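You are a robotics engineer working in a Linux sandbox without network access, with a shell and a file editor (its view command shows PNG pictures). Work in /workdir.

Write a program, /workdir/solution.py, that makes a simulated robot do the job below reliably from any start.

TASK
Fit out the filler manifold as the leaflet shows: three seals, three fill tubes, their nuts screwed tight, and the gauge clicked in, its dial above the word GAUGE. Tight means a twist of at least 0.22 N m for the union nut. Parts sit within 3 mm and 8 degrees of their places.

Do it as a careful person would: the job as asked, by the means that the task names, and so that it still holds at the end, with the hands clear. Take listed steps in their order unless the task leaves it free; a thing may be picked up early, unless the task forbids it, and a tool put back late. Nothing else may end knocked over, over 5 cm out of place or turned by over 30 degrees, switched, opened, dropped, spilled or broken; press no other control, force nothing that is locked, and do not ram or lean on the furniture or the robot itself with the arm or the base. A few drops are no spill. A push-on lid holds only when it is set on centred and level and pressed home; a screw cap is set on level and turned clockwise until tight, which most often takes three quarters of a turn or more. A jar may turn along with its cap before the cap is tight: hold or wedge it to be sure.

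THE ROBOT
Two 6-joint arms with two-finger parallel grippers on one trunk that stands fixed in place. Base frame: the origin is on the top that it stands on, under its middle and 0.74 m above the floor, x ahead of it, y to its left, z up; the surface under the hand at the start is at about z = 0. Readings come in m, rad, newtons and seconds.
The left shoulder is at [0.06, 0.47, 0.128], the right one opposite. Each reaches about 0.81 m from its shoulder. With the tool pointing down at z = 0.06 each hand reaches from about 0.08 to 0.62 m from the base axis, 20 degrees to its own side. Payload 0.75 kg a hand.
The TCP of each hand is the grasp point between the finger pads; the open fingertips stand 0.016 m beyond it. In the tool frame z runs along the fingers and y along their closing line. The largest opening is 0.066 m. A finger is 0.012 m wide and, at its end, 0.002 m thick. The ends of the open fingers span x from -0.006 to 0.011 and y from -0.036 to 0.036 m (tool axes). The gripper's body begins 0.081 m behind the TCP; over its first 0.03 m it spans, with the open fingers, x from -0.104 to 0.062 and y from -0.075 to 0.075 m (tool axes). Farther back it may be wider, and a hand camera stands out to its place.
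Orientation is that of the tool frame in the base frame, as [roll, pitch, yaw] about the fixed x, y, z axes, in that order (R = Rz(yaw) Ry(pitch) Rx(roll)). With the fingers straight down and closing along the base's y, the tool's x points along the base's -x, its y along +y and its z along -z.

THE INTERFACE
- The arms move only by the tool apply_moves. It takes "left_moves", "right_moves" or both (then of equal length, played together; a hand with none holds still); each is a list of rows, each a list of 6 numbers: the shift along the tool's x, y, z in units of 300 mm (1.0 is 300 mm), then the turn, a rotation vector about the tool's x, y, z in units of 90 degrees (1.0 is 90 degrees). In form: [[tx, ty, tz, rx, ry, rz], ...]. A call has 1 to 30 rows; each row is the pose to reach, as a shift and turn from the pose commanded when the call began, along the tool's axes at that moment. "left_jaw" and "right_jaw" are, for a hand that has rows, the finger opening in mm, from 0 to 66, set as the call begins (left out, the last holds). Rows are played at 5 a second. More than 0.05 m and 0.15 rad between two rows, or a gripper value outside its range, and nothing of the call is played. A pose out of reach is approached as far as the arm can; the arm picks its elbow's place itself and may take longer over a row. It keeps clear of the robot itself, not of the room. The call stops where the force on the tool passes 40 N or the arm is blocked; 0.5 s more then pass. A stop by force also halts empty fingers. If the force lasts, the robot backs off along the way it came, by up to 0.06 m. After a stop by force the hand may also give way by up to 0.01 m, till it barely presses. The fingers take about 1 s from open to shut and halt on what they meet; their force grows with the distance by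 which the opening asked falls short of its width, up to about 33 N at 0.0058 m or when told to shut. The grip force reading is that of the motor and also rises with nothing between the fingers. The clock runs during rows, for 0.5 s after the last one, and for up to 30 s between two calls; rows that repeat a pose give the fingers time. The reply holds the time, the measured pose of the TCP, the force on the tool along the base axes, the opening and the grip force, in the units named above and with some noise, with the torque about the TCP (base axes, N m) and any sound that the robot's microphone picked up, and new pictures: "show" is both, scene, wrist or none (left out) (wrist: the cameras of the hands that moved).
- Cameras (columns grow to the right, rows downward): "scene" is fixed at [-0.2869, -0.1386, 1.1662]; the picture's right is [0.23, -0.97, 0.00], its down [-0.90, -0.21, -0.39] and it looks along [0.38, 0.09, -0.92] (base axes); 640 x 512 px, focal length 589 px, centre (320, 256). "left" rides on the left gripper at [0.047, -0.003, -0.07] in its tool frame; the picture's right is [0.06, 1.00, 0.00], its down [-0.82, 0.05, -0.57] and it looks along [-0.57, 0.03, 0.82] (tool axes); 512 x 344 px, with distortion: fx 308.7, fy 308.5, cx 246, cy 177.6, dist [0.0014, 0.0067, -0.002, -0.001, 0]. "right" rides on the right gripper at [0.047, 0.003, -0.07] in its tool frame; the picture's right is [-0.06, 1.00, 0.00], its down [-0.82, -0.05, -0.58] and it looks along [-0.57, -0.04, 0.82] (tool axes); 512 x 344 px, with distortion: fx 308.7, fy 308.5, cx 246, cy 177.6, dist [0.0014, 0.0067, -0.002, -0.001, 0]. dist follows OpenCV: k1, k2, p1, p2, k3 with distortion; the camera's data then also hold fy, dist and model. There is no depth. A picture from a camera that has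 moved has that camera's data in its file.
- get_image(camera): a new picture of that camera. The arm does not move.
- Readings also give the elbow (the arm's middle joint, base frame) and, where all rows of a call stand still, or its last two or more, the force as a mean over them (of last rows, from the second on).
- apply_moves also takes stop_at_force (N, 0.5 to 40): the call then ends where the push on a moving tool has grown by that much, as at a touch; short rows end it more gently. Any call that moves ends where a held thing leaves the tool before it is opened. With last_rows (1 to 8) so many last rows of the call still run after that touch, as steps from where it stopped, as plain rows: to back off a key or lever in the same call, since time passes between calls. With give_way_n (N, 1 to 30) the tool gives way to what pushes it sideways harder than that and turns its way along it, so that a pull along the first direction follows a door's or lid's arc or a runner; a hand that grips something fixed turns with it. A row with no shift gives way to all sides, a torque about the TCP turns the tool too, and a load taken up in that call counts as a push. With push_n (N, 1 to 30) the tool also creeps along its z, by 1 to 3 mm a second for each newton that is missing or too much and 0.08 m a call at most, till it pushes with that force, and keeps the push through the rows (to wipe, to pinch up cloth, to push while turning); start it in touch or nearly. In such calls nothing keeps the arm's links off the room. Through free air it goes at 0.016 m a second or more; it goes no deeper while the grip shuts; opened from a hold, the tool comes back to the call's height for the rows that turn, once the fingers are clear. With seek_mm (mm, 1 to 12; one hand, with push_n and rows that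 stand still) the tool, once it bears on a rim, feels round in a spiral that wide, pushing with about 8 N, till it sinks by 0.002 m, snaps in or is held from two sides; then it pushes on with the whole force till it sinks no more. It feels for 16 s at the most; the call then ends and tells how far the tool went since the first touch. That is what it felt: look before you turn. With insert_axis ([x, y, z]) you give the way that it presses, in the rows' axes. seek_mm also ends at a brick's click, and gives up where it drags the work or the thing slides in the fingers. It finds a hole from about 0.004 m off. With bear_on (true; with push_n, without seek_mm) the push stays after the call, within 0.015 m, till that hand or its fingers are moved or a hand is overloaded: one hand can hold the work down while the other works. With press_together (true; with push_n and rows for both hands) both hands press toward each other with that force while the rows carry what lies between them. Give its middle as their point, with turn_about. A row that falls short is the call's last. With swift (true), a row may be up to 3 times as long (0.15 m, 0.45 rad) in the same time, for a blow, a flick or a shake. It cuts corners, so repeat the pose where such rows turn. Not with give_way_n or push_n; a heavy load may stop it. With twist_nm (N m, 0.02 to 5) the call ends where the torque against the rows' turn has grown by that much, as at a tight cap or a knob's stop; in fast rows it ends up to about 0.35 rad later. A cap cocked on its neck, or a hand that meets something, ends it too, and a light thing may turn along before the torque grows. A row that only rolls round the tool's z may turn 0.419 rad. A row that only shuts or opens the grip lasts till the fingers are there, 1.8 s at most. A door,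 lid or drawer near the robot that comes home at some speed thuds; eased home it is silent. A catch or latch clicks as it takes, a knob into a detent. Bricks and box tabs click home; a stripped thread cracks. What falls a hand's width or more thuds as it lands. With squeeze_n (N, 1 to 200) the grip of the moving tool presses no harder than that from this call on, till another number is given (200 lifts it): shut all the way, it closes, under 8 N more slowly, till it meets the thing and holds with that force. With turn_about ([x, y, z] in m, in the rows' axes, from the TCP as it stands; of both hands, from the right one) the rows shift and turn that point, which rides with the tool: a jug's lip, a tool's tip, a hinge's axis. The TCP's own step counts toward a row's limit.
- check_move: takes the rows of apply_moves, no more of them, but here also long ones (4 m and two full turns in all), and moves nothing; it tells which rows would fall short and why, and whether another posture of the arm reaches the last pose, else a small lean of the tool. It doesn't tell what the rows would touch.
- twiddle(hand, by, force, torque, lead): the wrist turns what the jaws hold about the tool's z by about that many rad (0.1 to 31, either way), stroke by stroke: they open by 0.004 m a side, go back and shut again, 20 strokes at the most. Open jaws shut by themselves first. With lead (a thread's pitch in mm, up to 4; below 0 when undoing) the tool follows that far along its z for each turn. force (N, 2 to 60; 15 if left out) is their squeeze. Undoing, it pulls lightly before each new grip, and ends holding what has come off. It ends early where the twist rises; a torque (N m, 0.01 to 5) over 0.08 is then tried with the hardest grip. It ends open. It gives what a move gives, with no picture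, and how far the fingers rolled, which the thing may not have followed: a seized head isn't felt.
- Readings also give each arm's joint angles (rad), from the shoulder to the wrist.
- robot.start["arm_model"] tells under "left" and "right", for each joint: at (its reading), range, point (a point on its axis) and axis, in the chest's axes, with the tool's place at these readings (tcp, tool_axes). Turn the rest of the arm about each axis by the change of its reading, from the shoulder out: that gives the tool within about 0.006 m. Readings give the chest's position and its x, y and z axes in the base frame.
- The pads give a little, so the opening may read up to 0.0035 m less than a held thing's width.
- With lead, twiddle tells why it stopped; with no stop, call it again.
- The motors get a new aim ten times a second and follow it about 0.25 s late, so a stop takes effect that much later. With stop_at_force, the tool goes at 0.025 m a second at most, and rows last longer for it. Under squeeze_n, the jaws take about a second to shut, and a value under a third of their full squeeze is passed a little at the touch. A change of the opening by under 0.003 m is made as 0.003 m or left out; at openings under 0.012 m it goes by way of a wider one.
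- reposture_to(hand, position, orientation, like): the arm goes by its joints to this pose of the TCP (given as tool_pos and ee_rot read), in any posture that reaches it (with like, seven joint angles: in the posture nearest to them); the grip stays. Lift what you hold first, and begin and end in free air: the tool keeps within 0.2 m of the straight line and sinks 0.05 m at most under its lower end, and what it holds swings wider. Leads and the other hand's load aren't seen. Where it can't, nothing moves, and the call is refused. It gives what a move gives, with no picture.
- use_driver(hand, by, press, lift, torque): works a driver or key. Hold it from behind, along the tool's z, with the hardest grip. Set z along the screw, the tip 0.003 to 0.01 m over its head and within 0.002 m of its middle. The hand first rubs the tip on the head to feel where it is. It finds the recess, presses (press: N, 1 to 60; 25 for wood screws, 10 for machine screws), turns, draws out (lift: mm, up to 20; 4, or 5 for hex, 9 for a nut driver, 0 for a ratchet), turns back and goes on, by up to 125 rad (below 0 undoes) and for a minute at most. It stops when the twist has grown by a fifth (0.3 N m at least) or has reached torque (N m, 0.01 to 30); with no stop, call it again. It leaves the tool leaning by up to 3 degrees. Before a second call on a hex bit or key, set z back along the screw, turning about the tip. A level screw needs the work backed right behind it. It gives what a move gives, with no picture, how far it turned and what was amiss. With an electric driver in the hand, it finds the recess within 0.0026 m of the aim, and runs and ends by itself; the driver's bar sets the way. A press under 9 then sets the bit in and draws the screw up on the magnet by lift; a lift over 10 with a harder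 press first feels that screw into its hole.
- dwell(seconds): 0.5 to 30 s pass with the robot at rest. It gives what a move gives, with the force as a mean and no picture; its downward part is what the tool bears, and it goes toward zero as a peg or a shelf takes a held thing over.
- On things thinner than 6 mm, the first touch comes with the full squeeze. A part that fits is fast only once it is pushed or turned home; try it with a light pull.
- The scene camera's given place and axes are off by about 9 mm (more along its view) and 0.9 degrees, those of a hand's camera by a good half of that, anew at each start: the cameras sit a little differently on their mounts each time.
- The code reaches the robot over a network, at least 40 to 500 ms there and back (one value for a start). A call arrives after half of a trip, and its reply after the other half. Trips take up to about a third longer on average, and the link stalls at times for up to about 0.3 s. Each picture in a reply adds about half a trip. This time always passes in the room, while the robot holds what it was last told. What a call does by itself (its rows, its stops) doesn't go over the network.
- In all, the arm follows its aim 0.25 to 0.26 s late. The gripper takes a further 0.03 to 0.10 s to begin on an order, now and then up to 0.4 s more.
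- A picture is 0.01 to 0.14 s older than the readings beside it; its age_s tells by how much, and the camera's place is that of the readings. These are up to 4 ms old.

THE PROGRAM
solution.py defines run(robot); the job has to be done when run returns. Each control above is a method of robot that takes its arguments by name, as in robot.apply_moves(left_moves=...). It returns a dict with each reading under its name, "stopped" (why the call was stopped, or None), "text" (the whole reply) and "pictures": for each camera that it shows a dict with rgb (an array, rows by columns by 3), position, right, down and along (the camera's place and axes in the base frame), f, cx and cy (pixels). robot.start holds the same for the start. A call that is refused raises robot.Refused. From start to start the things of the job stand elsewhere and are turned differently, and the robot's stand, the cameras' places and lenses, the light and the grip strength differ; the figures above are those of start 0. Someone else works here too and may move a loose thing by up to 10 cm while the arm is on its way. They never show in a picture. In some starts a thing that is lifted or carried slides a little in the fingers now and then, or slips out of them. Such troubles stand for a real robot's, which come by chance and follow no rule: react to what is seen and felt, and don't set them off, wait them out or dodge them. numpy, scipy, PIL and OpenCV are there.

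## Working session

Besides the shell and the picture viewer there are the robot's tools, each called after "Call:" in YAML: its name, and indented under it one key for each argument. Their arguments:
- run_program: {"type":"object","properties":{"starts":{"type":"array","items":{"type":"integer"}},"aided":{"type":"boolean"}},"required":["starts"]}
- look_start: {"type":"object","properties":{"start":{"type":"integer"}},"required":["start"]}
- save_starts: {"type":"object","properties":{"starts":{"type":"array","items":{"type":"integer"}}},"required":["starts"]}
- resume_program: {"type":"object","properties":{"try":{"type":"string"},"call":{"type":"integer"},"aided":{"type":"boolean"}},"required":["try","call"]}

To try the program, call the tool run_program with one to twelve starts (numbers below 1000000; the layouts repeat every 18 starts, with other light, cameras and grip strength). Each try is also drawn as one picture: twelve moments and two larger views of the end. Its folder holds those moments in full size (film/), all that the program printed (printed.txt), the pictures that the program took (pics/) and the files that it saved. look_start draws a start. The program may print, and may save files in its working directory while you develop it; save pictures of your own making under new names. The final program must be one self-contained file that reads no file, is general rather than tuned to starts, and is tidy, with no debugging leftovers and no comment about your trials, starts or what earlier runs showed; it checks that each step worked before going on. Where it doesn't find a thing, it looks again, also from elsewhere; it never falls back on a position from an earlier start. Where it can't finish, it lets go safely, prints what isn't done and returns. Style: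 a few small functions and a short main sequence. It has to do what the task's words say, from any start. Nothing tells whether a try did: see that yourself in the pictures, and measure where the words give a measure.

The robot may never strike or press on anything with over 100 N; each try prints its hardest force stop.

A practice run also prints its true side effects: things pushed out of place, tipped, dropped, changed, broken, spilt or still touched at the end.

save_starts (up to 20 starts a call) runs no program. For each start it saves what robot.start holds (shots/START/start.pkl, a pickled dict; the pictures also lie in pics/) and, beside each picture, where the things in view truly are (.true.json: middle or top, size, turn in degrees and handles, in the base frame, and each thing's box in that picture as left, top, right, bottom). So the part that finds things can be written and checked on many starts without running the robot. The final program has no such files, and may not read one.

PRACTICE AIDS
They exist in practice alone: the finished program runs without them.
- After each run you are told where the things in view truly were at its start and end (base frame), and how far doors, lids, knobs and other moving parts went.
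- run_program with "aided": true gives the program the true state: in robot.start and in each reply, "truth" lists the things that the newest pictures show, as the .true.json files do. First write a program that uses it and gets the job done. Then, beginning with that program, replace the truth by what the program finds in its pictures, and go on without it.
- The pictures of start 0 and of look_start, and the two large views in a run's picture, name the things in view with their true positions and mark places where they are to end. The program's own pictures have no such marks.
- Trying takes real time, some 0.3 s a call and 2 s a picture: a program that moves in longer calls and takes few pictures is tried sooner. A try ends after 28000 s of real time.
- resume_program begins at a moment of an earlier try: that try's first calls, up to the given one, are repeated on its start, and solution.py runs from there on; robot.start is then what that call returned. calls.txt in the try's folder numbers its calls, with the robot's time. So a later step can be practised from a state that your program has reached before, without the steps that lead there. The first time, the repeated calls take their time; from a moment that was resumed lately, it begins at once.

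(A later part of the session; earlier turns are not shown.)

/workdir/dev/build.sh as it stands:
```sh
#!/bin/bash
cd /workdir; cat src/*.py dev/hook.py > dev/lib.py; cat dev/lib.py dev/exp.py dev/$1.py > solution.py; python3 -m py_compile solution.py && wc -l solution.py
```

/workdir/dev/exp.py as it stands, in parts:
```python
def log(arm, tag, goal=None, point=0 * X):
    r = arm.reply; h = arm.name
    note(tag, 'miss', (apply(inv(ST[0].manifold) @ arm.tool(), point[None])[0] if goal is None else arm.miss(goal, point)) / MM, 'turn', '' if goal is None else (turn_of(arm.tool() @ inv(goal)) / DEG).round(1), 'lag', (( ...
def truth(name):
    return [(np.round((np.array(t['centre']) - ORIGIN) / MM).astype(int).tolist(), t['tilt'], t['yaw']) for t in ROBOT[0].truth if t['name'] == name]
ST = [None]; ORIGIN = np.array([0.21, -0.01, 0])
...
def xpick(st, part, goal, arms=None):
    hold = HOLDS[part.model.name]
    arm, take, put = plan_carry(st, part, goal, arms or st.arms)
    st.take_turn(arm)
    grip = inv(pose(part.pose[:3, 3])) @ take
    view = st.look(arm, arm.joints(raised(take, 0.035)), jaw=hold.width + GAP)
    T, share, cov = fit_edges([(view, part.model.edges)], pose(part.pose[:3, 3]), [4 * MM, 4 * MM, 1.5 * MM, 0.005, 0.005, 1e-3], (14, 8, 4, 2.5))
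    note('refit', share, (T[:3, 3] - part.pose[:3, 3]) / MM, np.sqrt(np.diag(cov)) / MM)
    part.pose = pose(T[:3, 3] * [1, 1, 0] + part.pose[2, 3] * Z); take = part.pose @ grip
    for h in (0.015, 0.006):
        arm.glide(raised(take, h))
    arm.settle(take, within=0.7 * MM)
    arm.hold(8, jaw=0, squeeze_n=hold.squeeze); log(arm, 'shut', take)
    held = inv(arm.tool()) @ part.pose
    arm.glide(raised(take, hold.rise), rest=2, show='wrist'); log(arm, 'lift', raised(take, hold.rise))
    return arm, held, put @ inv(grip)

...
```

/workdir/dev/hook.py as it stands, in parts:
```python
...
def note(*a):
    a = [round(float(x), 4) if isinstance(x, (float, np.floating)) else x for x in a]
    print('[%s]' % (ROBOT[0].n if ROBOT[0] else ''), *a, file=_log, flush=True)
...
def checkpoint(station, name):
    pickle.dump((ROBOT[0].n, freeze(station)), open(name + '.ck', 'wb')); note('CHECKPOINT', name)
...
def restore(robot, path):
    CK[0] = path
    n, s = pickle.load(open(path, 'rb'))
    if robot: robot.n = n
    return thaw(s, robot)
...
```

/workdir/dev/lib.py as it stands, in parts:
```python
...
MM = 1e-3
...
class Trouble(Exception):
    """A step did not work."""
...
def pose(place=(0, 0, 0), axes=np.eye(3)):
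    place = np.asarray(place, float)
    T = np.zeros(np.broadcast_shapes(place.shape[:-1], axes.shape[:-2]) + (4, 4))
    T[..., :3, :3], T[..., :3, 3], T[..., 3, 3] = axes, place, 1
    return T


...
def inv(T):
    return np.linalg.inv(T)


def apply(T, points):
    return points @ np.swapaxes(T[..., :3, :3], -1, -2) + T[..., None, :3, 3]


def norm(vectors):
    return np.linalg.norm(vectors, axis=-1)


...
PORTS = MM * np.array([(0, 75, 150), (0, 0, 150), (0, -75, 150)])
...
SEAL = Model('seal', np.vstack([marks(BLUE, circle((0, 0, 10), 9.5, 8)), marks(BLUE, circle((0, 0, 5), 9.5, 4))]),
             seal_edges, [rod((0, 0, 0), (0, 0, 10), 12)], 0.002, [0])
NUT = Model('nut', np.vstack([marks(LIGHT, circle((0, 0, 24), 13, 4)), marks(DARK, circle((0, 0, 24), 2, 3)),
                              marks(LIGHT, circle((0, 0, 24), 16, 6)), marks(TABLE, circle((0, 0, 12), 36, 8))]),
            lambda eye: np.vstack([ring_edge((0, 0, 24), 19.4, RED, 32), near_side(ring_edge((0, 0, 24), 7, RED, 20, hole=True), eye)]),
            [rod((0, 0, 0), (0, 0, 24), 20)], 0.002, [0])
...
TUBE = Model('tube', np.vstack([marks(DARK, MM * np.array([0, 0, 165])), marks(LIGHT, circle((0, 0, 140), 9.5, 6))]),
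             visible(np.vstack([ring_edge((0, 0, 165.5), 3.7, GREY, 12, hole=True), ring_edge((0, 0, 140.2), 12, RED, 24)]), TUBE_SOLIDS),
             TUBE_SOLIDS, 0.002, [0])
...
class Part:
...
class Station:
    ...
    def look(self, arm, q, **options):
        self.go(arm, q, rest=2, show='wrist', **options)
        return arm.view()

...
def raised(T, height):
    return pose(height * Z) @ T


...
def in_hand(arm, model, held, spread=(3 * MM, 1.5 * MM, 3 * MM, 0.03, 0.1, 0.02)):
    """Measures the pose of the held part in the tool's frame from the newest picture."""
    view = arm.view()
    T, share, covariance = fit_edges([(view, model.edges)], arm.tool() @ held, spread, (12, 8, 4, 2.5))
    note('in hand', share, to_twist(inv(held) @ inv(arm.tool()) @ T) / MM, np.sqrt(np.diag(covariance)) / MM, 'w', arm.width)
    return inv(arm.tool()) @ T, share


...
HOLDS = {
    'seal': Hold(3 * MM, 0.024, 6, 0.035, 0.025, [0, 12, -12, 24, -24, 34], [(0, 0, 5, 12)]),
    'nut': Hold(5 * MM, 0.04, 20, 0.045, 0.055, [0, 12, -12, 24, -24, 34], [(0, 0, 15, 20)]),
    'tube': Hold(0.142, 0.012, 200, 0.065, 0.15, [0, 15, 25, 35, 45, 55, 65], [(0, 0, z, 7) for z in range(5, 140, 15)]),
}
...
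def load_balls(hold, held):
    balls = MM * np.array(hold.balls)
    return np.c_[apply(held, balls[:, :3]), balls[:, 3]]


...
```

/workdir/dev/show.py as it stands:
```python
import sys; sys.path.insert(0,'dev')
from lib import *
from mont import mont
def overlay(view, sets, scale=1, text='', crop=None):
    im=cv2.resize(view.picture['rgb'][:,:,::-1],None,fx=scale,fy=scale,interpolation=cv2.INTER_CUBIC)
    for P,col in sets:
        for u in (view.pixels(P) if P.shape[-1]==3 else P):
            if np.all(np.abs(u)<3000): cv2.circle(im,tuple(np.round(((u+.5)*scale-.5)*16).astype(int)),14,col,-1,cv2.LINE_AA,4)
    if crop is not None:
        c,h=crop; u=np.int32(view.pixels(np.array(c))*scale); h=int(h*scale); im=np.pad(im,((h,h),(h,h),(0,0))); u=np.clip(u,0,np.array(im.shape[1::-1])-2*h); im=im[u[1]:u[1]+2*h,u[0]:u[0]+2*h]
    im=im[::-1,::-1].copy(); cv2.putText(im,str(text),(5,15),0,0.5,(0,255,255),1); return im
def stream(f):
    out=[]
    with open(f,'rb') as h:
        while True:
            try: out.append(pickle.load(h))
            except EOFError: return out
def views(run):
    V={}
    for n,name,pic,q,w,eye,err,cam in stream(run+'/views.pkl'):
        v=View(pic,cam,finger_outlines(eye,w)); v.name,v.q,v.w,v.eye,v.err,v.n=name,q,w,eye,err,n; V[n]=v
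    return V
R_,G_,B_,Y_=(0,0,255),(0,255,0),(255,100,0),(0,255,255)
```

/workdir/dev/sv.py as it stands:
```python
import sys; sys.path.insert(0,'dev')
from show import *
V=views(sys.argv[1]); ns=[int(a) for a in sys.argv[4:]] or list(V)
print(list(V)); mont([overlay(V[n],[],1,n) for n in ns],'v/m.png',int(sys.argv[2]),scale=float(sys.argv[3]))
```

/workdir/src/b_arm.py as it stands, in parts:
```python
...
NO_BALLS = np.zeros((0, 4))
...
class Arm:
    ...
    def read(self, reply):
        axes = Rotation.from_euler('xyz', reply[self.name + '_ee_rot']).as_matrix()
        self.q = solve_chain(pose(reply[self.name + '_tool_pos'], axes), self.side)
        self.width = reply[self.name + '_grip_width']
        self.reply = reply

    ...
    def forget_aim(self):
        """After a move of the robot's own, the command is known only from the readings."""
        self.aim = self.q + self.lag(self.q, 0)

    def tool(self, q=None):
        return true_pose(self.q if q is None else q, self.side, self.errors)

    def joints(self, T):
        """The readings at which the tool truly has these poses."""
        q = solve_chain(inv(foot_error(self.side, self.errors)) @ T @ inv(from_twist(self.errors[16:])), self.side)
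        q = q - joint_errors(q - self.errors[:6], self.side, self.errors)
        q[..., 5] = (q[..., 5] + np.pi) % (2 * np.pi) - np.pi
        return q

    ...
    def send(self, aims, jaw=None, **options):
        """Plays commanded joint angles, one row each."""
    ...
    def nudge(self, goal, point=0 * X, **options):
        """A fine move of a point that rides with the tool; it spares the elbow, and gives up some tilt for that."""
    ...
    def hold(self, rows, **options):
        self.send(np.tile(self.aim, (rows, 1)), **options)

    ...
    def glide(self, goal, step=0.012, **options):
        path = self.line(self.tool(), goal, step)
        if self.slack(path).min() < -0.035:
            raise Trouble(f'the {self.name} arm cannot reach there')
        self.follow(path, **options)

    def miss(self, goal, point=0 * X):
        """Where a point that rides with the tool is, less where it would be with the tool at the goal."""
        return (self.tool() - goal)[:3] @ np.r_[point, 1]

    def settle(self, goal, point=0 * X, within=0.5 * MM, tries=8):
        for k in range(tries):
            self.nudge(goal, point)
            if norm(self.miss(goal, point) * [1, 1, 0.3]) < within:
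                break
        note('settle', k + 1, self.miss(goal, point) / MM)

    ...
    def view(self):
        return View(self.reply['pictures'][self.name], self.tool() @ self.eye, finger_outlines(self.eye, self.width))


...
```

View /workdir/v/m.png

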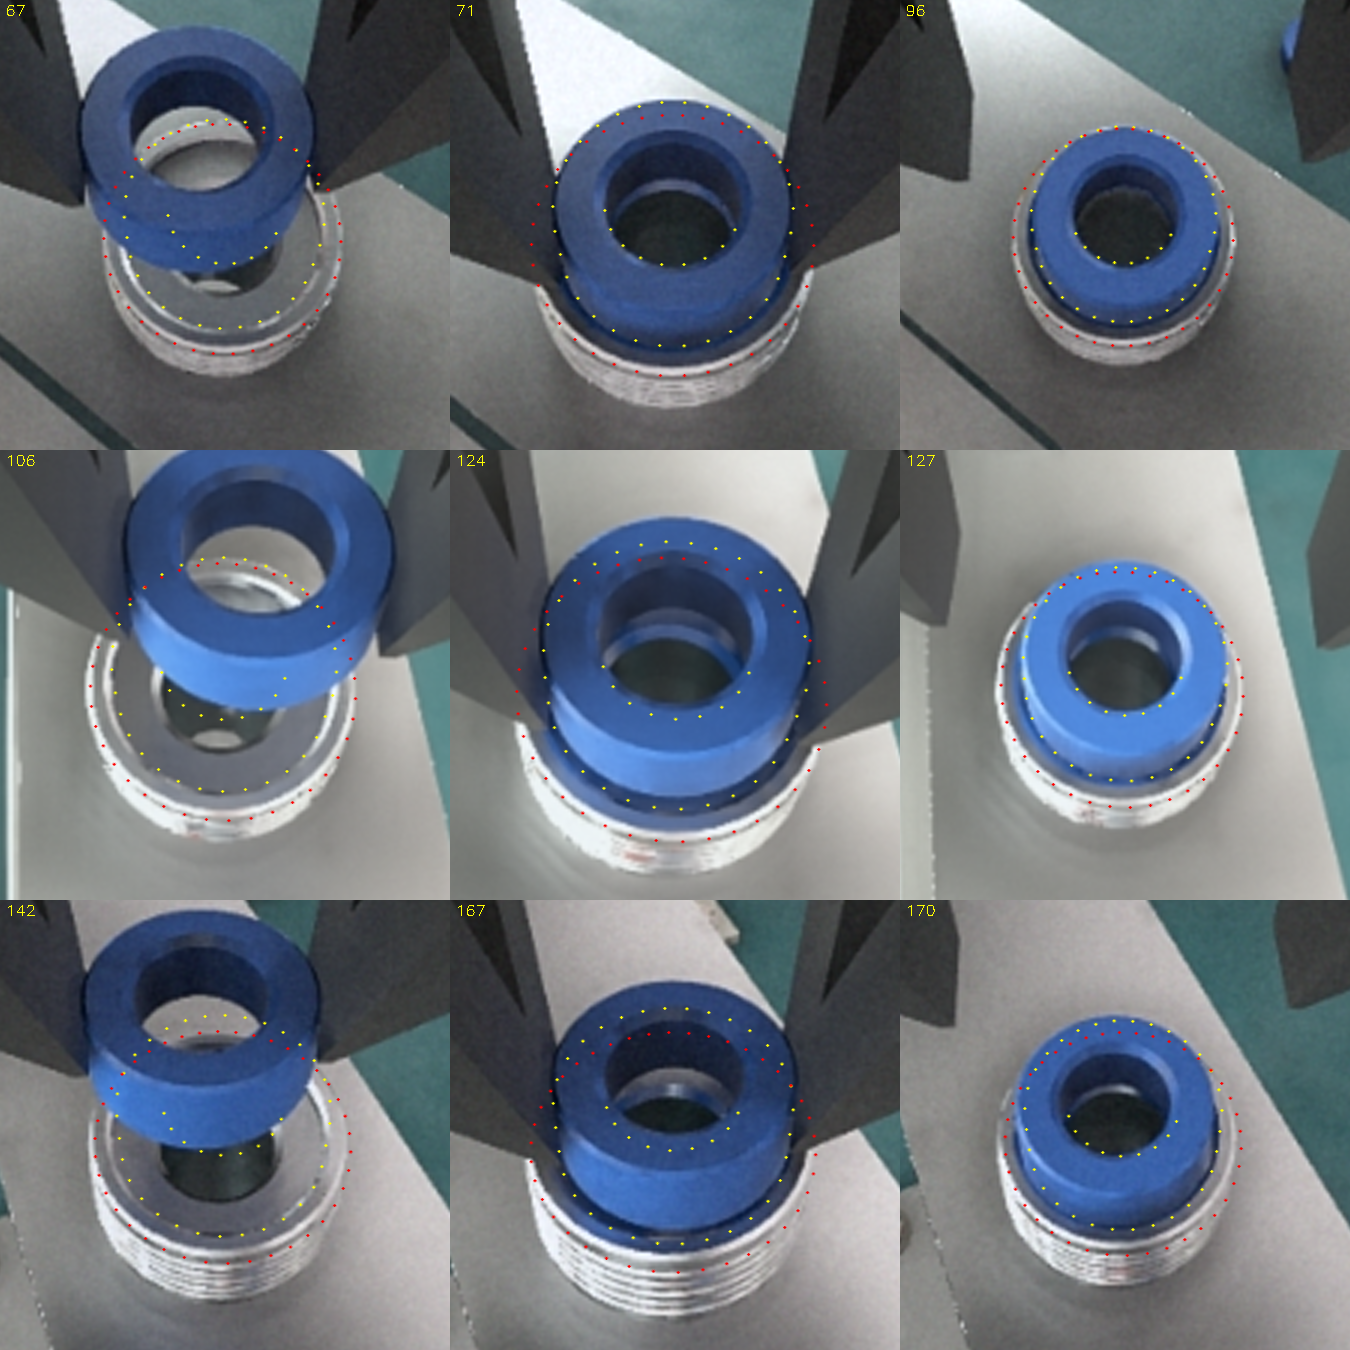

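```bash
cd /workdir && sed -i 's/part.pose = pose(T\[:3, 3\] \* \[1, 1, 0\] + part.pose\[2, 3\] \* Z)/part.pose = pose(T[:3, 3])/' dev/exp.py && cat > dev/x4.py <<'EOF'
@harness
def run(robot):
    ST[0] = st = restore(robot, '../018_start0/seals.ck')
    tubes = sorted([p for p in st.parts if p.model is TUBE], key=lambda p: -p.pose[0, 3])
    ports = apply(st.manifold, PORTS)
    st.parts += [Part(SEAL, pose(p - 0.002 * Z)) for p in ports]
    for part, k, pitches in zip(tubes, (2, 1, 0), ([55, 65], [0, 15], [0])):
        HOLDS['tube'] = HOLDS['tube']._replace(pitches=pitches, lowest=0.143)
        arm, held, goal = xpick(st, part, ports[k] - 0.128 * Z, [st.left])
        arm.view(); note(truth('fill tube'))
        st.parts.remove(part); arm.load = load_balls(HOLDS['tube'], held)
        put = goal @ inv(held); p = held[:3, 3]
        st.look(arm, arm.joints(raised(put, 0.136 + 0.015))); log(arm, 'over', raised(put, 0.151), p); note(truth('fill tube'))
        arm.settle(raised(put, 0.136 + 0.004), p)
        arm.hold(1, show='wrist'); arm.view(); note(truth('fill tube'))
        for h in (0.133, 0.128):
            arm.nudge(raised(put, h), p, push=1, show='wrist'); arm.view(); log(arm, 'in', raised(put, h), p)
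        note(truth('fill tube'))
        for h in (0.118, 0.1, 0.07, 0.04, 0.015, 0):
            arm.glide(raised(put, h), step=0.006, push=1); log(arm, 'down', raised(put, h), p)
            if arm.miss(raised(put, h), p)[2] > 0.008: raise Trouble('stuck')
        arm.hold(5, jaw=0.028, show='wrist'); arm.view(); arm.load = NO_BALLS
        arm.glide(raised(put, 0.04), rest=2, show='wrist'); view = arm.view(); log(arm, 'up', raised(put, 0.04))
        note(truth('fill tube'), truth('tube seal'))
        st.parts.append(Part(TUBE, goal))
        checkpoint(st, 'tube%d' % k)
EOF
dev/build.sh x4; cat > dev/n.sh <<'EOF'
#!/bin/bash
# compact notes: n.sh RUN [exclude regex]
grep -v -E "${2:-XXXX}" runs/$1*/notes.txt -h | sed -E 's/([0-9]\.[0-9][0-9])[0-9]+/\1/g; s/ +/ /g; s/array//g; s/np.float64//g' | cut -c1-${3:-200}
EOF
chmod +x dev/n.sh
```

```text
1192 solution.py
```

Call:
resume_program:
  try: "018_start0"
  call: 170
  aided: true

```text
start 0: the program ran to its end; ended at 542 s after 81 calls; force stops 0; side effects: none; picture: runs/019_start0/film.png
truly, at the start (base frame, m): tube seal middle [0.374, -0.033, 0.005], turned 160.0 degrees; fill tube middle [0.135, 0.26, 0.089], turned -90.0 degrees; tube seal middle [0.085, -0.097, 0.005], turned 148.0 degrees; fill tube middle [0.2, 0.26, 0.089], turned -90.0 degrees; tube seal middle [0.102, -0.197, 0.005], turned 59.0 degrees; fill tube middle [0.265, 0.26, 0.089], turned -90.0 degrees; union nut middle [0.091, -0.31, 0.012], turned -39.0 degrees; union nut middle [0.201, -0.285, 0.012], turned -139.0 degrees; union nut middle [0.015, -0.246, 0.012], turned 47.0 degrees; pressure gauge middle [0.275, -0.48, 0.012], turned 135.0 degrees; leaflet middle [0.462, -0.394, 0.133], turned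 -89.0 degrees
truly, at the end (base frame, m): tube seal middle [0.21, 0.065, 0.153], turned 174.0 degrees; fill tube middle [0.21, 0.065, 0.106], turned -91.0 degrees; tube seal middle [0.21, -0.009, 0.153], turned 151.0 degrees; fill tube middle [0.21, -0.01, 0.106], turned -110.0 degrees; fill tube middle [0.21, -0.086, 0.106], turned -80.0 degrees; union nut middle [0.091, -0.31, 0.012], turned -39.0 degrees; union nut middle [0.201, -0.285, 0.012], turned -139.0 degrees; union nut middle [0.015, -0.246, 0.012], turned 47.0 degrees; pressure gauge middle [0.275, -0.48, 0.012], turned 135.0 degrees; leaflet middle [0.462, -0.394, 0.133], turned -89.0 degrees
```

```bash
cd /workdir && dev/n.sh 019
```

```text
[170] plan tube -1.39 ('left', ([0.28 , 0.12, 1.96, 0.73 , 1.70, 0.77]), ([1.01 , 0.54, 1.24, 0.98, 1.22, 1.53]), (55.00))
[173] refit 0.78 [-0.03 -1.17 4.52] [0.58 0.53 0.55 3.43 3.95 1. ]
[176] settle 1 [0.68 0.03 0.42]
[177] shut miss [ 0.28 -0.57 -0.18] turn [-0. 0.3 -0.4] lag [ 1. -4. -7. 0. -2. -1.] F [-6.74, 2.26, 0.88] w 0.01 33.2 t 409.3
[178] lift miss [-0.66 -0.55 -0.04] turn [-0.1 -0. -0.2] lag [ -3. -24. -16. 8. 4. 4.] F [0.52, -0.5, -7.42] w 0.01 32.9 t 411.7
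[178] [([-75, 270, 89], 0, -90.0), ([-10, 270, 89], 0, -90.0), ([54, 269, 154], 0, -90.0)]
[179] over miss [-2.11 -3.31 -2.83] turn [ 0.1 -0.1 -0.3] lag [ -2. -11. -10. 11. -3. 2.] F [-12.21, 17.75, -10.69] w 0.01 33.4 t 415.9
[179] [([-75, 270, 89], 0, -90.0), ([-10, 270, 89], 0, -90.0), ([-3, -79, 252], 0, -80.0)]
[187] settle 8 [1.07 0.22 0.23]
[188] [([-75, 270, 89], 0, -90.0), ([-10, 270, 89], 0, -90.0), ([0, -76, 244], 1, -81.0)]
[189] in miss [ 4.33 0.80 -3.14] turn [ 1.2 -0.5 -0.9] lag [ 2. -11. 12. 5. -5. -4.] F [-0.4, 0.0, 3.7] w 0.01 33.3 t 427.6
[190] in miss [ 1.97 1.68 -2.3 ] turn [ 1.6 -0.4 -1.3] lag [ 3. -35. -3. 1. -4. -1.] F [14.3, -21.6, 7.6] w 0.01 33.6 t 428.9
[190] [([-75, 270, 89], 0, -90.0), ([-10, 270, 89], 0, -90.0), ([1, -77, 230], 2, -81.0)]
[191] down miss [ 2.10 1.54 -2.75] turn [ 0.4 -0.7 -0.2] lag [ -4. -38. 2. 7. -6. 0.] F [14.7, -22.6, 6.6] w 0.01 33.5 t 430.4
[192] down miss [ 2.33 1.74 -2.18] turn [ 0.4 -0.8 -0.1] lag [ -4. -34. -2. 10. -2. -1.] F [13.6, -22.0, 4.9] w 0.01 33.0 t 432.0
[193] down miss [ 2.32 2.09 -2.49] turn [ 0.4 -0.6 -0.1] lag [ -3. -16. -4. 7. -2. -0.] F [5.7, -8.7, 4.0] w 0.01 32.9 t 434.0
[194] down miss [ 2.27 1.51 -6.29] turn [ 0.5 -0.8 -0.4] lag [-3. -8. -3. 8. 0. 7.] F [0.2, -1.5, 3.7] w 0.01 33.1 t 436.0
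[195] down miss [ 2.85 2.51 -6.43] turn [ 0.7 -0.8 -0.3] lag [-4. -9. 0. 13. -1. -0.] F [1.6, -2.0, 4.1] w 0.01 32.7 t 437.7
[196] down miss [1.51 0.43 1.75] turn [-0.1 -0.3 -0.2] lag [-0. -1. 5. -2. -9. -2.] F [4.2, -3.2, 9.5] w 0.01 33.1 t 439.1
[198] up miss [ 0.01 -0.31 2.53 ] turn [-0.3 -0.3 -0.3] lag [ 2. -38. -13. 4. 1. 4.] F [1.09, -1.49, -6.68] w 0.02 0.0 t 443.2
[198] [([-75, 270, 89], 0, -90.0), ([-10, 270, 89], 0, -90.0), ([0, -76, 106], 0, -80.0)] [([0, 75, 153], 0, 174.0), ([0, 1, 153], 0, 155.0), ([0, -75, 153], 0, 60.0)]
[198] CHECKPOINT tube2
[198] plan tube -1.04 ('left', ([ 1.08, -0.49, 2.29, -0.15, 1.14, -2.57]), ([ 1.31 , 0.32, 1.31, -0.12 , 1.28, -2.72]), (15.00))
[201] refit 0.36 [-0.39 -2.26 2.16] [0.65 0.61 1.09 3.90 4.23 1. ]
[206] settle 3 [-0.00 -0.49 1.08]
[207] shut miss [ 0.39 -0.49 1.17] turn [1. 0.5 0.2] lag [-1. -2. -7. -1. -4. 5.] F [-1.18, 0.66, 1.47] w 0.01 33.0 t 464.2
[208] lift miss [-0.01 -0.25 0.30] turn [-0. 0.1 -0.1] lag [ -1. -12. -16. 1. 3. -1.] F [-0.14, -1.31, -7.52] w 0.01 32.9 t 466.6
[208] [([-75, 270, 89], 0, -90.0), ([-10, 269, 153], 1, -91.0), ([0, -76, 106], 0, -80.0)]
[209] over miss [-0.66 0.83 -2.2 ] turn [ 0.2 -0.1 -0.1] lag [ 1. 27. -89. 3. 37. -5.] F [-3.94, 14.68, -11.51] w 0.01 33.1 t 471.6
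[209] [([-75, 270, 89], 0, -90.0), ([-1, 0, 255], 0, -110.0), ([0, -76, 106], 0, -80.0)]
[217] settle 8 [-1.18 0.61 -1.59]
[218] [([-75, 270, 89], 0, -90.0), ([-1, -1, 245], 1, -110.0), ([0, -76, 106], 0, -80.0)]
[219] in miss [-1.71 0.39 -6.29] turn [1.8 0.8 0. ] lag [ -1. 4. -34. -5. 15. 2.] F [2.3, -7.2, 7.6] w 0.01 32.7 t 483.4
[220] in miss [-1.38 1.22 -1.78] turn [1.7 0.9 0.2] lag [ -1. -33. -7. -6. -2. 1.] F [0.5, -1.9, -3.8] w 0.01 33.0 t 485.0
[220] [([-75, 270, 89], 0, -90.0), ([0, -2, 232], 2, -110.0), ([0, -76, 106], 0, -80.0)]
[221] down miss [-0.99 0.76 -1.98] turn [ 0.4 0.2 -0. ] lag [ 1. -37. 4. -2. -7. 2.] F [7.2, -23.3, 11.8] w 0.01 33.3 t 486.5
[222] down miss [-1.65 1.22 -2.49] turn [ 0.6 0.2 -0.1] lag [ -2. -39. 5. 0. -10. 4.] F [5.9, -22.8, 9.8] w 0.01 33.3 t 488.1
[223] down miss [-1.38 1.76 -2.77] turn [ 0.6 0.2 -0.1] lag [ -2. -37. 1. -3. -8. 4.] F [5.1, -21.4, 7.8] w 0.01 33.0 t 490.0
[224] down miss [-1.70 1.67 -2.24] turn [ 0.4 0.3 -0.2] lag [ -1. -34. -2. -5. -5. 7.] F [4.5, -20.2, 5.3] w 0.01 33.3 t 492.0
[225] down miss [-1.67 1.64 -0.63] turn [ 0.3 0.4 -0.3] lag [ 2. -33. 2. -8. -9. 11.] F [4.4, -17.7, 3.8] w 0.01 33.0 t 493.8
[226] down miss [-1.76 1.27 -0.52] turn [ 0.2 0.4 -0.2] lag [ 4. -11. 1. -9. -8. 9.] F [3.0, -10.4, 9.2] w 0.01 32.6 t 495.4
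[228] up miss [-0.43 -0.24 -0.91] turn [0.4 0.2 0.1] lag [ 1. -7. -13. -4. -1. -3.] F [-4.04, 15.12, -6.54] w 0.02 0.1 t 500.4
[228] [([-75, 270, 89], 0, -90.0), ([0, 0, 106], 0, -110.0), ([0, -76, 106], 0, -80.0)] [([0, 75, 153], 0, 174.0), ([0, 1, 153], 0, 151.0), ([0, -75, 153], 0, 60.0)]
[228] CHECKPOINT tube1
[228] plan tube -0.49 ('left', ([ 1.21, -0.44, 2.22, -0.00, 1.37, -2.32]), ([ 1.21, 0.25 , 1.39, -0.00, 1.51, -2.31]), (8.53e-07))
[229] refit 0.87 [-0.01 -4.45 4.62] [0.51 0.48 0.43 3.15 3.61 1. ]
[232] settle 1 [ 0.31 -0.59 -0.36]
[233] shut miss [ 0.62 -0.38 -0.66] turn [ 0.3 0.4 -0.2] lag [ 2. -1. -1. -2. -2. 5.] F [-0.16, -0.63, 5.52] w 0.01 32.9 t 509.9
[234] lift miss [-0.00 -0.39 0.48 ] turn [-0.2 -0.2 0.3] lag [ 1. -12. -16. -1. 5. -1.] F [0.67, -0.66, -7.27] w 0.01 33.0 t 512.3
[234] [([-75, 269, 155], 1, -90.0), ([0, 0, 106], 0, -110.0), ([0, -76, 106], 0, -80.0)]
[235] over miss [-0.20 1.32 -1.19] turn [ 0.2 -0.1 0.2] lag [ -3. 1. -28. -0. 8. -1.] F [-6.15, 15.77, -13.99] w 0.01 33.3 t 516.1
[235] [([-1, 76, 253], 0, -90.0), ([0, 0, 106], 0, -110.0), ([0, -76, 106], 0, -80.0)]
[240] settle 5 [-0.34 -0.18 0.29]
[241] [([0, 74, 244], 0, -90.0), ([0, 0, 106], 0, -110.0), ([0, -76, 106], 0, -80.0)]
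[242] in miss [-0.68 -0.59 -1.66] turn [ 1.2 0.7 -0.1] lag [-0. -7. 3. -3. -4. -1.] F [0.7, -2.9, 5.4] w 0.01 33.1 t 524.4
[243] in miss [0.63 0.15 0.72] turn [ 1.6 0.5 -0. ] lag [ -2. -38. 14. 2. -12. -0.] F [6.0, -14.8, 6.6] w 0.01 33.4 t 525.7
[243] [([1, 73, 232], 2, -90.0), ([0, 0, 106], 0, -110.0), ([0, -76, 106], 0, -80.0)]
[244] down miss [-0.35 0.46 -0.84] turn [0.3 0.1 0.1] lag [ -0. -34. 4. 2. -8. -2.] F [8.0, -20.2, 11.2] w 0.01 33.1 t 527.2
[245] down miss [ 0.01 -0.24 -0.33 ] turn [0.3 0.1 0.1] lag [ -1. -38. 12. 1. -11. -5.] F [6.9, -18.1, 8.7] w 0.01 32.8 t 528.8
[246] down miss [ 0.4 0.42 -0.49] turn [ 0.2 -0.1 0.1] lag [ -1. -33. 4. 3. -7. -4.] F [6.7, -17.5, 6.6] w 0.01 33.0 t 530.8
[247] down miss [-0.34 0.66 -0.79] turn [0.3 0. 0. ] lag [ -2. -33. 3. 5. -7. -4.] F [4.5, -12.6, 2.9] w 0.01 32.7 t 532.7
[248] down miss [-0.10 -0.3 1.23] turn [0. 0. 0.1] lag [ -1. -30. 7. 2. -9. -5.] F [5.0, -12.6, 3.2] w 0.01 33.5 t 534.9
[249] down miss [-0.00 -0.95 1.83] turn [-0.1 -0.1 -0.3] lag [-1. -2. 8. 1. -8. 1.] F [1.9, -4.8, 15.9] w 0.01 32.7 t 536.4
[251] up miss [-0.19 -1.01 -1.76] turn [-0. 0.1 0. ] lag [ -3. -4. -18. 3. 6. 2.] F [-4.39, 11.82, -6.6] w 0.02 0.0 t 541.4
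[251] [([0, 75, 106], 0, -91.0), ([0, 0, 106], 0, -110.0), ([0, -76, 106], 0, -80.0)] [([0, 75, 153], 0, 174.0), ([0, 1, 153], 0, 151.0), ([0, -75, 153], 0, 60.0)]
[251] CHECKPOINT tube0
[251] real 231.38 cpu 1.92
```

```bash
cd /workdir && python3 dev/sv.py runs/019_start0 3 1 173 179 188 201 209 218 229 235 251
```

```text
[173, 178, 179, 188, 189, 190, 197, 198, 201, 208, 209, 218, 219, 220, 227, 228, 229, 234, 235, 241, 242, 243, 250, 251]
```

View /workdir/v/m.png

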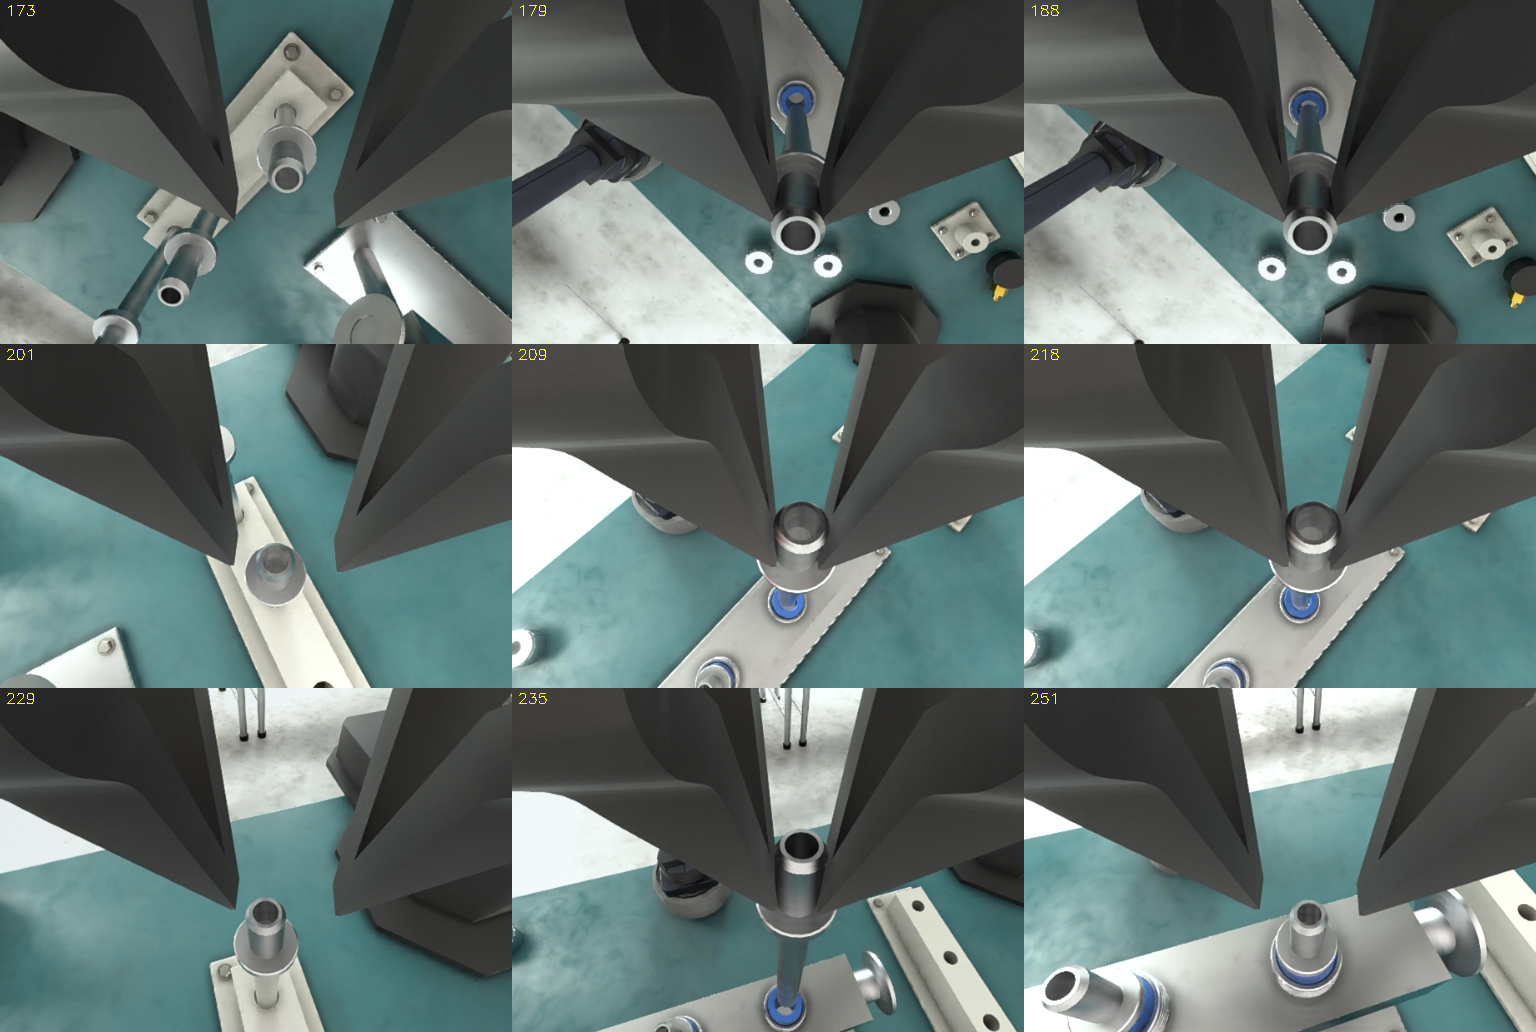

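```bash
cd /workdir && cat > dev/x5.py <<'EOF'
@harness
def run(robot):
    global PAD
    ST[0] = st = restore(robot, '../019_start0/tube0.ck')
    nuts = sorted([p for p in st.parts if p.model is NUT], key=lambda p: p.pose[1, 3])
    ports = apply(st.manifold, PORTS)
    PAD = MM * np.array([1, 0, 12])
    for part, k in zip(nuts, (2, 1, 0)):
        st.parts = [p for p in st.parts if norm(p.pose[:2, 3] - ports[k][:2]) > 0.01]
        arm, held, goal = xpick(st, part, ports[k] - 0.004 * Z)
        held2, share = in_hand(arm, NUT, held)
        st.parts.remove(part); arm.load = load_balls(HOLDS['nut'], held)
        st.parts.append(Part(TUBE, pose(ports[k] - 0.1265 * Z)))
        put = goal @ inv(held); p = held[:3, 3] + 0.02 * held[:3, 2]
        st.look(arm, arm.joints(raised(put, 0.058))); log(arm, 'over', raised(put, 0.058), p); note(truth('union nut'))
        in_hand(arm, NUT, held)
        arm.glide(raised(put, 0.035)); arm.glide(raised(put, 0.028))
        arm.settle(raised(put, 0.027), p); arm.hold(1, show='wrist'); arm.view()
        for h in (0.018, 0.008, 0, -0.004):
            arm.glide(raised(put, h), step=0.005, push=2, show='wrist'); arm.view(); log(arm, 'down', raised(put, h), p); note(truth('union nut'))
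        arm.glide(arm.tool(), push=0)
        arm.hold(5, jaw=0.052, show='wrist'); arm.view(); arm.load = NO_BALLS; note(truth('union nut'))
        arm.glide(raised(put, 0.05), rest=2, show='wrist'); view = arm.view(); log(arm, 'up', raised(put, 0.05))
        st.parts.append(Part(NUT, goal))
        checkpoint(st, 'nut%d' % k)
        if k == 2:
            take = pose(ports[k] - 0.002 * Z) @ inv(goal) @ put
            arm.glide(raised(take, 0.01)); arm.settle(take); log(arm, 'take', take); note(arm.q)
            for _ in range(3):
                arm.read(robot.twiddle(hand=arm.name, by=6.0, force=15, torque=0.3, lead=1.5)); log(arm, 'twiddle', take); note(arm.q, arm.reply[arm.name + '_wrist_torque'])
                arm.hold(1, show='wrist'); arm.view(); log(arm, 'hold', take); note(truth('union nut'))
            return
EOF
dev/build.sh x5
```

```text
1198 solution.py
```

Call:
resume_program:
  try: "019_start0"
  call: 251
  aided: true

```text
start 0: the program ran to its end; ended at 701 s after 33 calls; force stops 0; side effects: none; picture: runs/020_start0/film.png
truly, at the start (base frame, m): tube seal middle [0.374, -0.033, 0.005], turned 160.0 degrees; fill tube middle [0.135, 0.26, 0.089], turned -90.0 degrees; tube seal middle [0.085, -0.097, 0.005], turned 148.0 degrees; fill tube middle [0.2, 0.26, 0.089], turned -90.0 degrees; tube seal middle [0.102, -0.197, 0.005], turned 59.0 degrees; fill tube middle [0.265, 0.26, 0.089], turned -90.0 degrees; union nut middle [0.091, -0.31, 0.012], turned -39.0 degrees; union nut middle [0.201, -0.285, 0.012], turned -139.0 degrees; union nut middle [0.015, -0.246, 0.012], turned 47.0 degrees; pressure gauge middle [0.275, -0.48, 0.012], turned 135.0 degrees; leaflet middle [0.462, -0.394,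 0.133], turned -89.0 degrees
truly, at the end (base frame, m): tube seal middle [0.21, 0.065, 0.153], turned 174.0 degrees; fill tube middle [0.21, 0.064, 0.106], turned -96.0 degrees; tube seal middle [0.21, -0.009, 0.153], turned 151.0 degrees; fill tube middle [0.21, -0.01, 0.106], turned -110.0 degrees; fill tube middle [0.21, -0.086, 0.106], turned -80.0 degrees; union nut middle [0.21, -0.085, 0.157], turned -132.0 degrees; union nut middle [0.201, -0.285, 0.012], turned -139.0 degrees; union nut middle [0.015, -0.246, 0.012], turned 47.0 degrees; pressure gauge middle [0.275, -0.48, 0.012], turned 135.0 degrees; leaflet middle [0.462, -0.394, 0.133], turned -89.0 degrees
```

```bash
cd /workdir && dev/n.sh 020 XXX 400 | sed -E 's/\(\[[-0-9, ]*, 12\], 0, [-0-9.]*\),? ?//g'
```

```text
[251] plan nut -0.23 ('right', ([ 1.31, -0.36, 2.69, 0.01, 0.85, -0.06]), ([ 1.17, 0.20, 1.50, 0.01, 1.48, -0.03]), (0.0))
[254] refit 0.80 [ 0.29 -0.96 -0.01] [0.11 0.2 0.38 4.62 4.64 1. ]
[259] settle 3 [-0.35 -0.00 0.11]
[260] shut miss [-0.80 -0.03 0.20] turn [-0.9 0.3 0.2] lag [ 0. -2. -6. -2. 2. 6.] F [0.18, 2.37, -0.9] w 0.03 18.3 t 562.6
[261] lift miss [-0.49 -0.04 0.87] turn [-0. 0. -0.2] lag [ -4. -8. -15. -1. 1. -3.] F [-0.56, 0.28, -7.76] w 0.03 18.9 t 564.6
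[261] in hand 0.75 [ -0.59 0.56 -1.18 18.53 -10.43 0.05] [ 0.17 0.37 0.35 9.61 7.47 20. ] w 0.03
[262] over miss [ 1.53 -0.26 -1.63] turn [-0.3 0.2 0. ] lag [ -0. -6. -16. 3. 2. -0.] F [-4.88, -10.77, -7.14] w 0.03 18.5 t 568.4
[262] [([1, -76, 213], 1, -49.0), ]
[262] in hand 0.68 [ -0.20 0.61 -1.48 16.06 -22.23 0.07] [ 0.19 0.40 0.38 10.44 8.21 20. ] w 0.03
[267] settle 3 [-0.14 0.19 0.23]
[269] down miss [-0.32 -1.31 -3.02] turn [-0.2 0.1 -0.1] lag [ 1. -1. -10. -2. 3. 1.] F [-0.5, -0.2, 1.7] w 0.03 18.6 t 577.2
[269] [([-1, -76, 172], 1, -49.0), ]
[270] down miss [ 0.48 -1.2 -1.88] turn [-0. -0.1 -0.2] lag [ 2. 3. -8. 1. 3. -3.] F [0.8, 1.8, 3.7] w 0.03 18.4 t 578.7
[270] [([0, -76, 163], 4, -50.0), ]
[271] down miss [ 0.38 -0.76 4.35] turn [ 0.6 -0.4 -0.3] lag [ 2. 12. -1. 5. -2. -8.] F [2.7, 4.8, 16.4] w 0.03 18.3 t 580.2
[271] [([0, -75, 161], 0, -50.0), ]
[272] down miss [0.67 0.05 6.08] turn [ 0.7 -0.5 -0.3] lag [ 1. 12. 5. 6. -4. -8.] F [-0.4, -0.9, 14.5] w 0.03 18.4 t 581.7
[272] [([0, -75, 161], 0, -50.0), ]
[274] [([0, -75, 161], 0, -50.0), ]
[275] up miss [-0.06 -0.93 -0.32] turn [ 0.2 -0. -0.1] lag [ 1. -0. -21. 3. 6. -3.] F [-4.6, -11.39, -5.79] w 0.05 0.0 t 587.1
[275] CHECKPOINT nut2
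[278] settle 2 [ 0.22 -0.12 -0.54]
[278] take miss [ 0.22 -0.12 -0.54] turn [-0.7 0.2 -0.1] lag [ 2. -8. -9. 2. -3. -1.] F [-0.5, -2.4, 0.5] w 0.05 0.1 t 591.3
[278] [ 1.17 0.22 1.47 0.01 1.52 -0.20]
[279] twiddle TEXT ['fingers rolled: 6.00', 'strokes: 4'] None
[279] twiddle miss [ 0.56 -0.27 -1.74] turn [-0.5 0.6 17.1] lag [ 3. -8. -13. 0. 3. 301.] F [1.58, 3.23, 1.32] w 0.06 0.1 t 627.1
[279] [ 1.17 0.22 1.48 0.01 1.52 -0.50] [-0.06, -0.1, 0.01]
[280] hold miss [ 0.56 -0.37 -1.74] turn [-0.5 0.6 17.1] lag [ 3. -7. -13. 0. 3. 301.] F [1.15, 3.33, 1.56] w 0.06 0.1 t 628.1
[280] [([0, -75, 159], 0, -37.0), ]
[281] twiddle TEXT ['fingers rolled: 6.00', 'strokes: 3'] None
[281] twiddle miss [ 0.56 -0.57 -3.23] turn [ -1. -2.6 -146.2] lag [ 4. -5. -20. -2. 10. -2549.] F [1.98, 5.27, 2.09] w 0.05 0.1 t 650.0
[281] [1.17 0.22 1.48 0.01 1.51 2.34] [-0.14, -0.08, 0.02]
[282] hold miss [ 0.56 -0.67 -3.23] turn [ -1. -2.6 -146.2] lag [ 4. -5. -21. -2. 10. -2549.] F [1.65, 4.7, 1.59] w 0.05 0.1 t 651.0
[282] [([0, -75, 157], 0, -21.0), ]
[283] twiddle TEXT ['stopped: the force on the tool changed by as much as was asked; the commanded pose is now the measured one', 'fingers rolled: 2.02', 'strokes: 2'] the force on the tool changed by as much as was asked; the commanded pose is now the measured one
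[283] twiddle miss [ 1.66 0.83 27.2 ] turn [ 0.8 3.9 172.8] lag [ 4. -7. 84. 1. -99. -3263.] F [-2.3, -4.6, -5.0] w 0.06 0.0 t 699.5
[283] [1.17 0.22 1.38 0.01 1.62 3.05] [0.17, -0.22, 0.03]
[284] hold miss [ 1.66 0.93 27.3 ] turn [ 0.8 3.9 172.8] lag [ 4. -7. 84. 1. -100. -3263.] F [-1.55, -2.65, -4.43] w 0.06 0.0 t 700.4
[284] [([0, -75, 157], 0, -132.0), ]
[284] real 158.37 cpu 1.15
```

```bash
cd /workdir && cat > dev/x6.py <<'EOF'
@harness
def run(robot):
    ST[0] = st = restore(robot, '../020_start0/nut2.ck'); robot.n = 282
    arm = st.right; arm.read(robot.start); arm.forget_aim()
    def roll(by, rest=0, **o):
        n = int(abs(by) / 0.4) + 1
        arm.send(arm.aim + np.outer(np.r_[np.arange(1, n + 1) / n, [1] * rest], [0, 0, 0, 0, 0, by]), **o)
    def show(tag):
        note(tag, 'q6', arm.q[5], 'lag6', (arm.aim - arm.q)[5] / MM, 'T', arm.reply['right_wrist_torque'], 'w', arm.width, arm.reply['right_grip_force'], [k for k in arm.reply if 'mean' in k])
    roll(-2.8, jaw=0.052); show('back'); roll(-1.5, 2); show('back')
    arm.hold(8, jaw=0, squeeze_n=200); show('shut')
    for k in range(45):
        tq = abs(arm.reply['right_wrist_torque'][2])
        roll(0.15 if k < 8 else 0.05 if tq < 0.1 else 0.03, 1); show('turn')
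        if tq > 0.9: break
    arm.hold(1, show='wrist'); note(truth('union nut'))
EOF
dev/build.sh x6
```

```text
1182 solution.py
```

Call:
resume_program:
  try: "020_start0"
  call: 282
  aided: true

```text
start 0: the program ran to its end; ended at 712 s after 49 calls; force stops 0; side effects: fill nut is still touched; picture: runs/021_start0/film.png
truly, at the start (base frame, m): tube seal middle [0.374, -0.033, 0.005], turned 160.0 degrees; fill tube middle [0.135, 0.26, 0.089], turned -90.0 degrees; tube seal middle [0.085, -0.097, 0.005], turned 148.0 degrees; fill tube middle [0.2, 0.26, 0.089], turned -90.0 degrees; tube seal middle [0.102, -0.197, 0.005], turned 59.0 degrees; fill tube middle [0.265, 0.26, 0.089], turned -90.0 degrees; union nut middle [0.091, -0.31, 0.012], turned -39.0 degrees; union nut middle [0.201, -0.285, 0.012], turned -139.0 degrees; union nut middle [0.015, -0.246, 0.012], turned 47.0 degrees; pressure gauge middle [0.275, -0.48, 0.012], turned 135.0 degrees; leaflet middle [0.462, -0.394, 0.133], turned -89.0 degrees
truly, at the end (base frame, m): tube seal middle [0.21, 0.065, 0.153], turned 174.0 degrees; fill tube middle [0.21, 0.064, 0.106], turned -96.0 degrees; tube seal middle [0.21, -0.009, 0.153], turned 151.0 degrees; fill tube middle [0.21, -0.01, 0.106], turned -110.0 degrees; fill tube middle [0.21, -0.086, 0.106], turned -80.0 degrees; union nut middle [0.21, -0.085, 0.157], turned 169.0 degrees; union nut middle [0.201, -0.285, 0.012], turned -139.0 degrees; union nut middle [0.015, -0.246, 0.012], turned 47.0 degrees; leaflet middle [0.462, -0.394, 0.133], turned -89.0 degrees
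```

```bash
cd /workdir && dev/n.sh 021 XXX 400 | sed -E 's/\(\[[-0-9, ]*, 12\], 0, [-0-9.]*\),? ?//g; s/ w .*//'
```

```text
[283] back q6 -0.44 lag6 -10.77 T [-0.17, 0.1, 0.0]
[284] back q6 -1.95 lag6 -4.73 T [-0.14, -0.08, -0.01]
[285] shut q6 -1.95 lag6 -3.35 T [-0.17, -0.09, 0.01]
[286] turn q6 -1.81 lag6 9.94 T [0.11, 0.08, 0.1]
[287] turn q6 -1.66 lag6 7.26 T [0.05, -0.01, 0.12]
[288] turn q6 -1.51 lag6 6.00 T [0.08, -0.02, 0.07]
[289] turn q6 -1.36 lag6 4.08 T [-0.09, 0.11, 0.04]
[290] turn q6 -1.21 lag6 3.69 T [-0.22, 0.23, 0.06]
[291] turn q6 -1.06 lag6 8.87 T [-0.25, 0.19, 0.06]
[292] turn q6 -0.91 lag6 6.13 T [-0.36, 0.26, 0.05]
[293] turn q6 -0.76 lag6 5.41 T [-0.32, 0.19, 0.07]
[294] turn q6 -0.71 lag6 3.62 T [0.2, -0.03, 0.06]
[295] turn q6 -0.66 lag6 5.49 T [0.18, -0.13, 0.07]
[296] turn q6 -0.61 lag6 8.70 T [0.23, -0.12, 0.07]
[297] turn q6 -0.56 lag6 3.86 T [0.21, -0.15, 0.09]
[298] turn q6 -0.51 lag6 8.33 T [0.22, -0.17, 0.09]
[299] turn q6 -0.46 lag6 4.14 T [-0.14, 0.39, 0.06]
[300] turn q6 -0.41 lag6 7.23 T [0.33, -0.22, 0.05]
[301] turn q6 -0.36 lag6 8.12 T [0.14, 0.37, 0.0]
[302] turn q6 -0.31 lag6 7.32 T [0.1, 0.36, 0.04]
[303] turn q6 -0.26 lag6 5.33 T [0.13, 0.36, 0.01]
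[304] turn q6 -0.21 lag6 6.76 T [0.11, 0.3, 0.07]
[305] turn q6 -0.16 lag6 3.93 T [-0.01, 0.47, 0.01]
[306] turn q6 -0.11 lag6 3.62 T [0.18, 0.35, 0.07]
[307] turn q6 -0.06 lag6 7.09 T [0.14, 0.3, 0.04]
[308] turn q6 -0.01 lag6 8.76 T [0.16, 0.35, 0.07]
[309] turn q6 0.03 lag6 7.92 T [0.19, 0.3, 0.01]
[310] turn q6 0.08 lag6 5.27 T [0.23, 0.32, 0.03]
[311] turn q6 0.13 lag6 8.99 T [0.23, 0.35, 0.03]
[312] turn q6 0.18 lag6 6.84 T [0.01, 0.5, 0.02]
[313] turn q6 0.23 lag6 8.08 T [0.29, -0.11, 0.09]
[314] turn q6 0.28 lag6 11.38 T [0.29, 0.29, 0.03]
[315] turn q6 0.33 lag6 10.22 T [0.21, 0.33, 0.04]
[316] turn q6 0.38 lag6 6.88 T [0.06, 0.47, 0.04]
[317] turn q6 0.43 lag6 7.28 T [0.05, 0.47, 0.03]
[318] turn q6 0.48 lag6 7.94 T [0.06, 0.45, 0.04]
[319] turn q6 0.53 lag6 7.28 T [0.09, 0.47, 0.02]
[320] turn q6 0.58 lag6 9.99 T [0.28, 0.32, 0.03]
[321] turn q6 0.63 lag6 8.46 T [0.55, -0.09, 0.05]
[322] turn q6 0.68 lag6 11.68 T [0.37, 0.29, 0.05]
[323] turn q6 0.73 lag6 11.08 T [0.2, 0.38, 0.04]
[324] turn q6 0.78 lag6 9.30 T [0.12, 0.37, 0.03]
[325] turn q6 0.83 lag6 10.63 T [0.35, 0.29, 0.05]
[326] turn q6 0.88 lag6 10.56 T [0.71, -0.1, 0.07]
[327] turn q6 0.93 lag6 7.79 T [0.36, 0.26, 0.04]
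[328] turn q6 0.98 lag6 9.83 T [0.34, 0.22, 0.01]
[329] turn q6 1.03 lag6 9.41 T [0.37, 0.23, 0.04]
[330] turn q6 1.08 lag6 10.11 T [0.41, 0.2, 0.07]
[331] [([0, -75, 157], 0, 169.0), ]
[331] real 96.87 cpu 0.81
```

```bash
cd /workdir && cat > dev/x6.py <<'EOF'
@harness
def run(robot):
    ST[0] = st = restore(robot, '../020_start0/nut2.ck'); robot.n = 331
    arm = st.right; arm.read(robot.start); arm.forget_aim()
    def roll(by, rest=0, **o):
        n = int(abs(by) / 0.4) + 1
        arm.send(arm.aim + np.outer(np.r_[np.arange(1, n + 1) / n, [1] * rest], [0, 0, 0, 0, 0, by]), **o)
    def show(tag):
        note(tag, 'q6', arm.q[5], 'lag6', (arm.aim - arm.q)[5] / MM, 'T', arm.reply['right_wrist_torque'][2], 'z', arm.tool()[2, 3] / MM)
    arm.hold(4, jaw=0.052)
    roll(-2.0); roll(-1.9, 2); show('back')
    arm.hold(8, jaw=0, squeeze_n=200); show('shut')
    for k in range(70):
        tq = abs(arm.reply['right_wrist_torque'][2])
        roll(0.15 if tq < 0.13 else 0.04, 1); show('turn')
        if tq > 1.2 or arm.q[5] > 2.9: break
    arm.hold(1, show='wrist'); note(truth('union nut'))
EOF
dev/build.sh x6
```

```text
1183 solution.py
```

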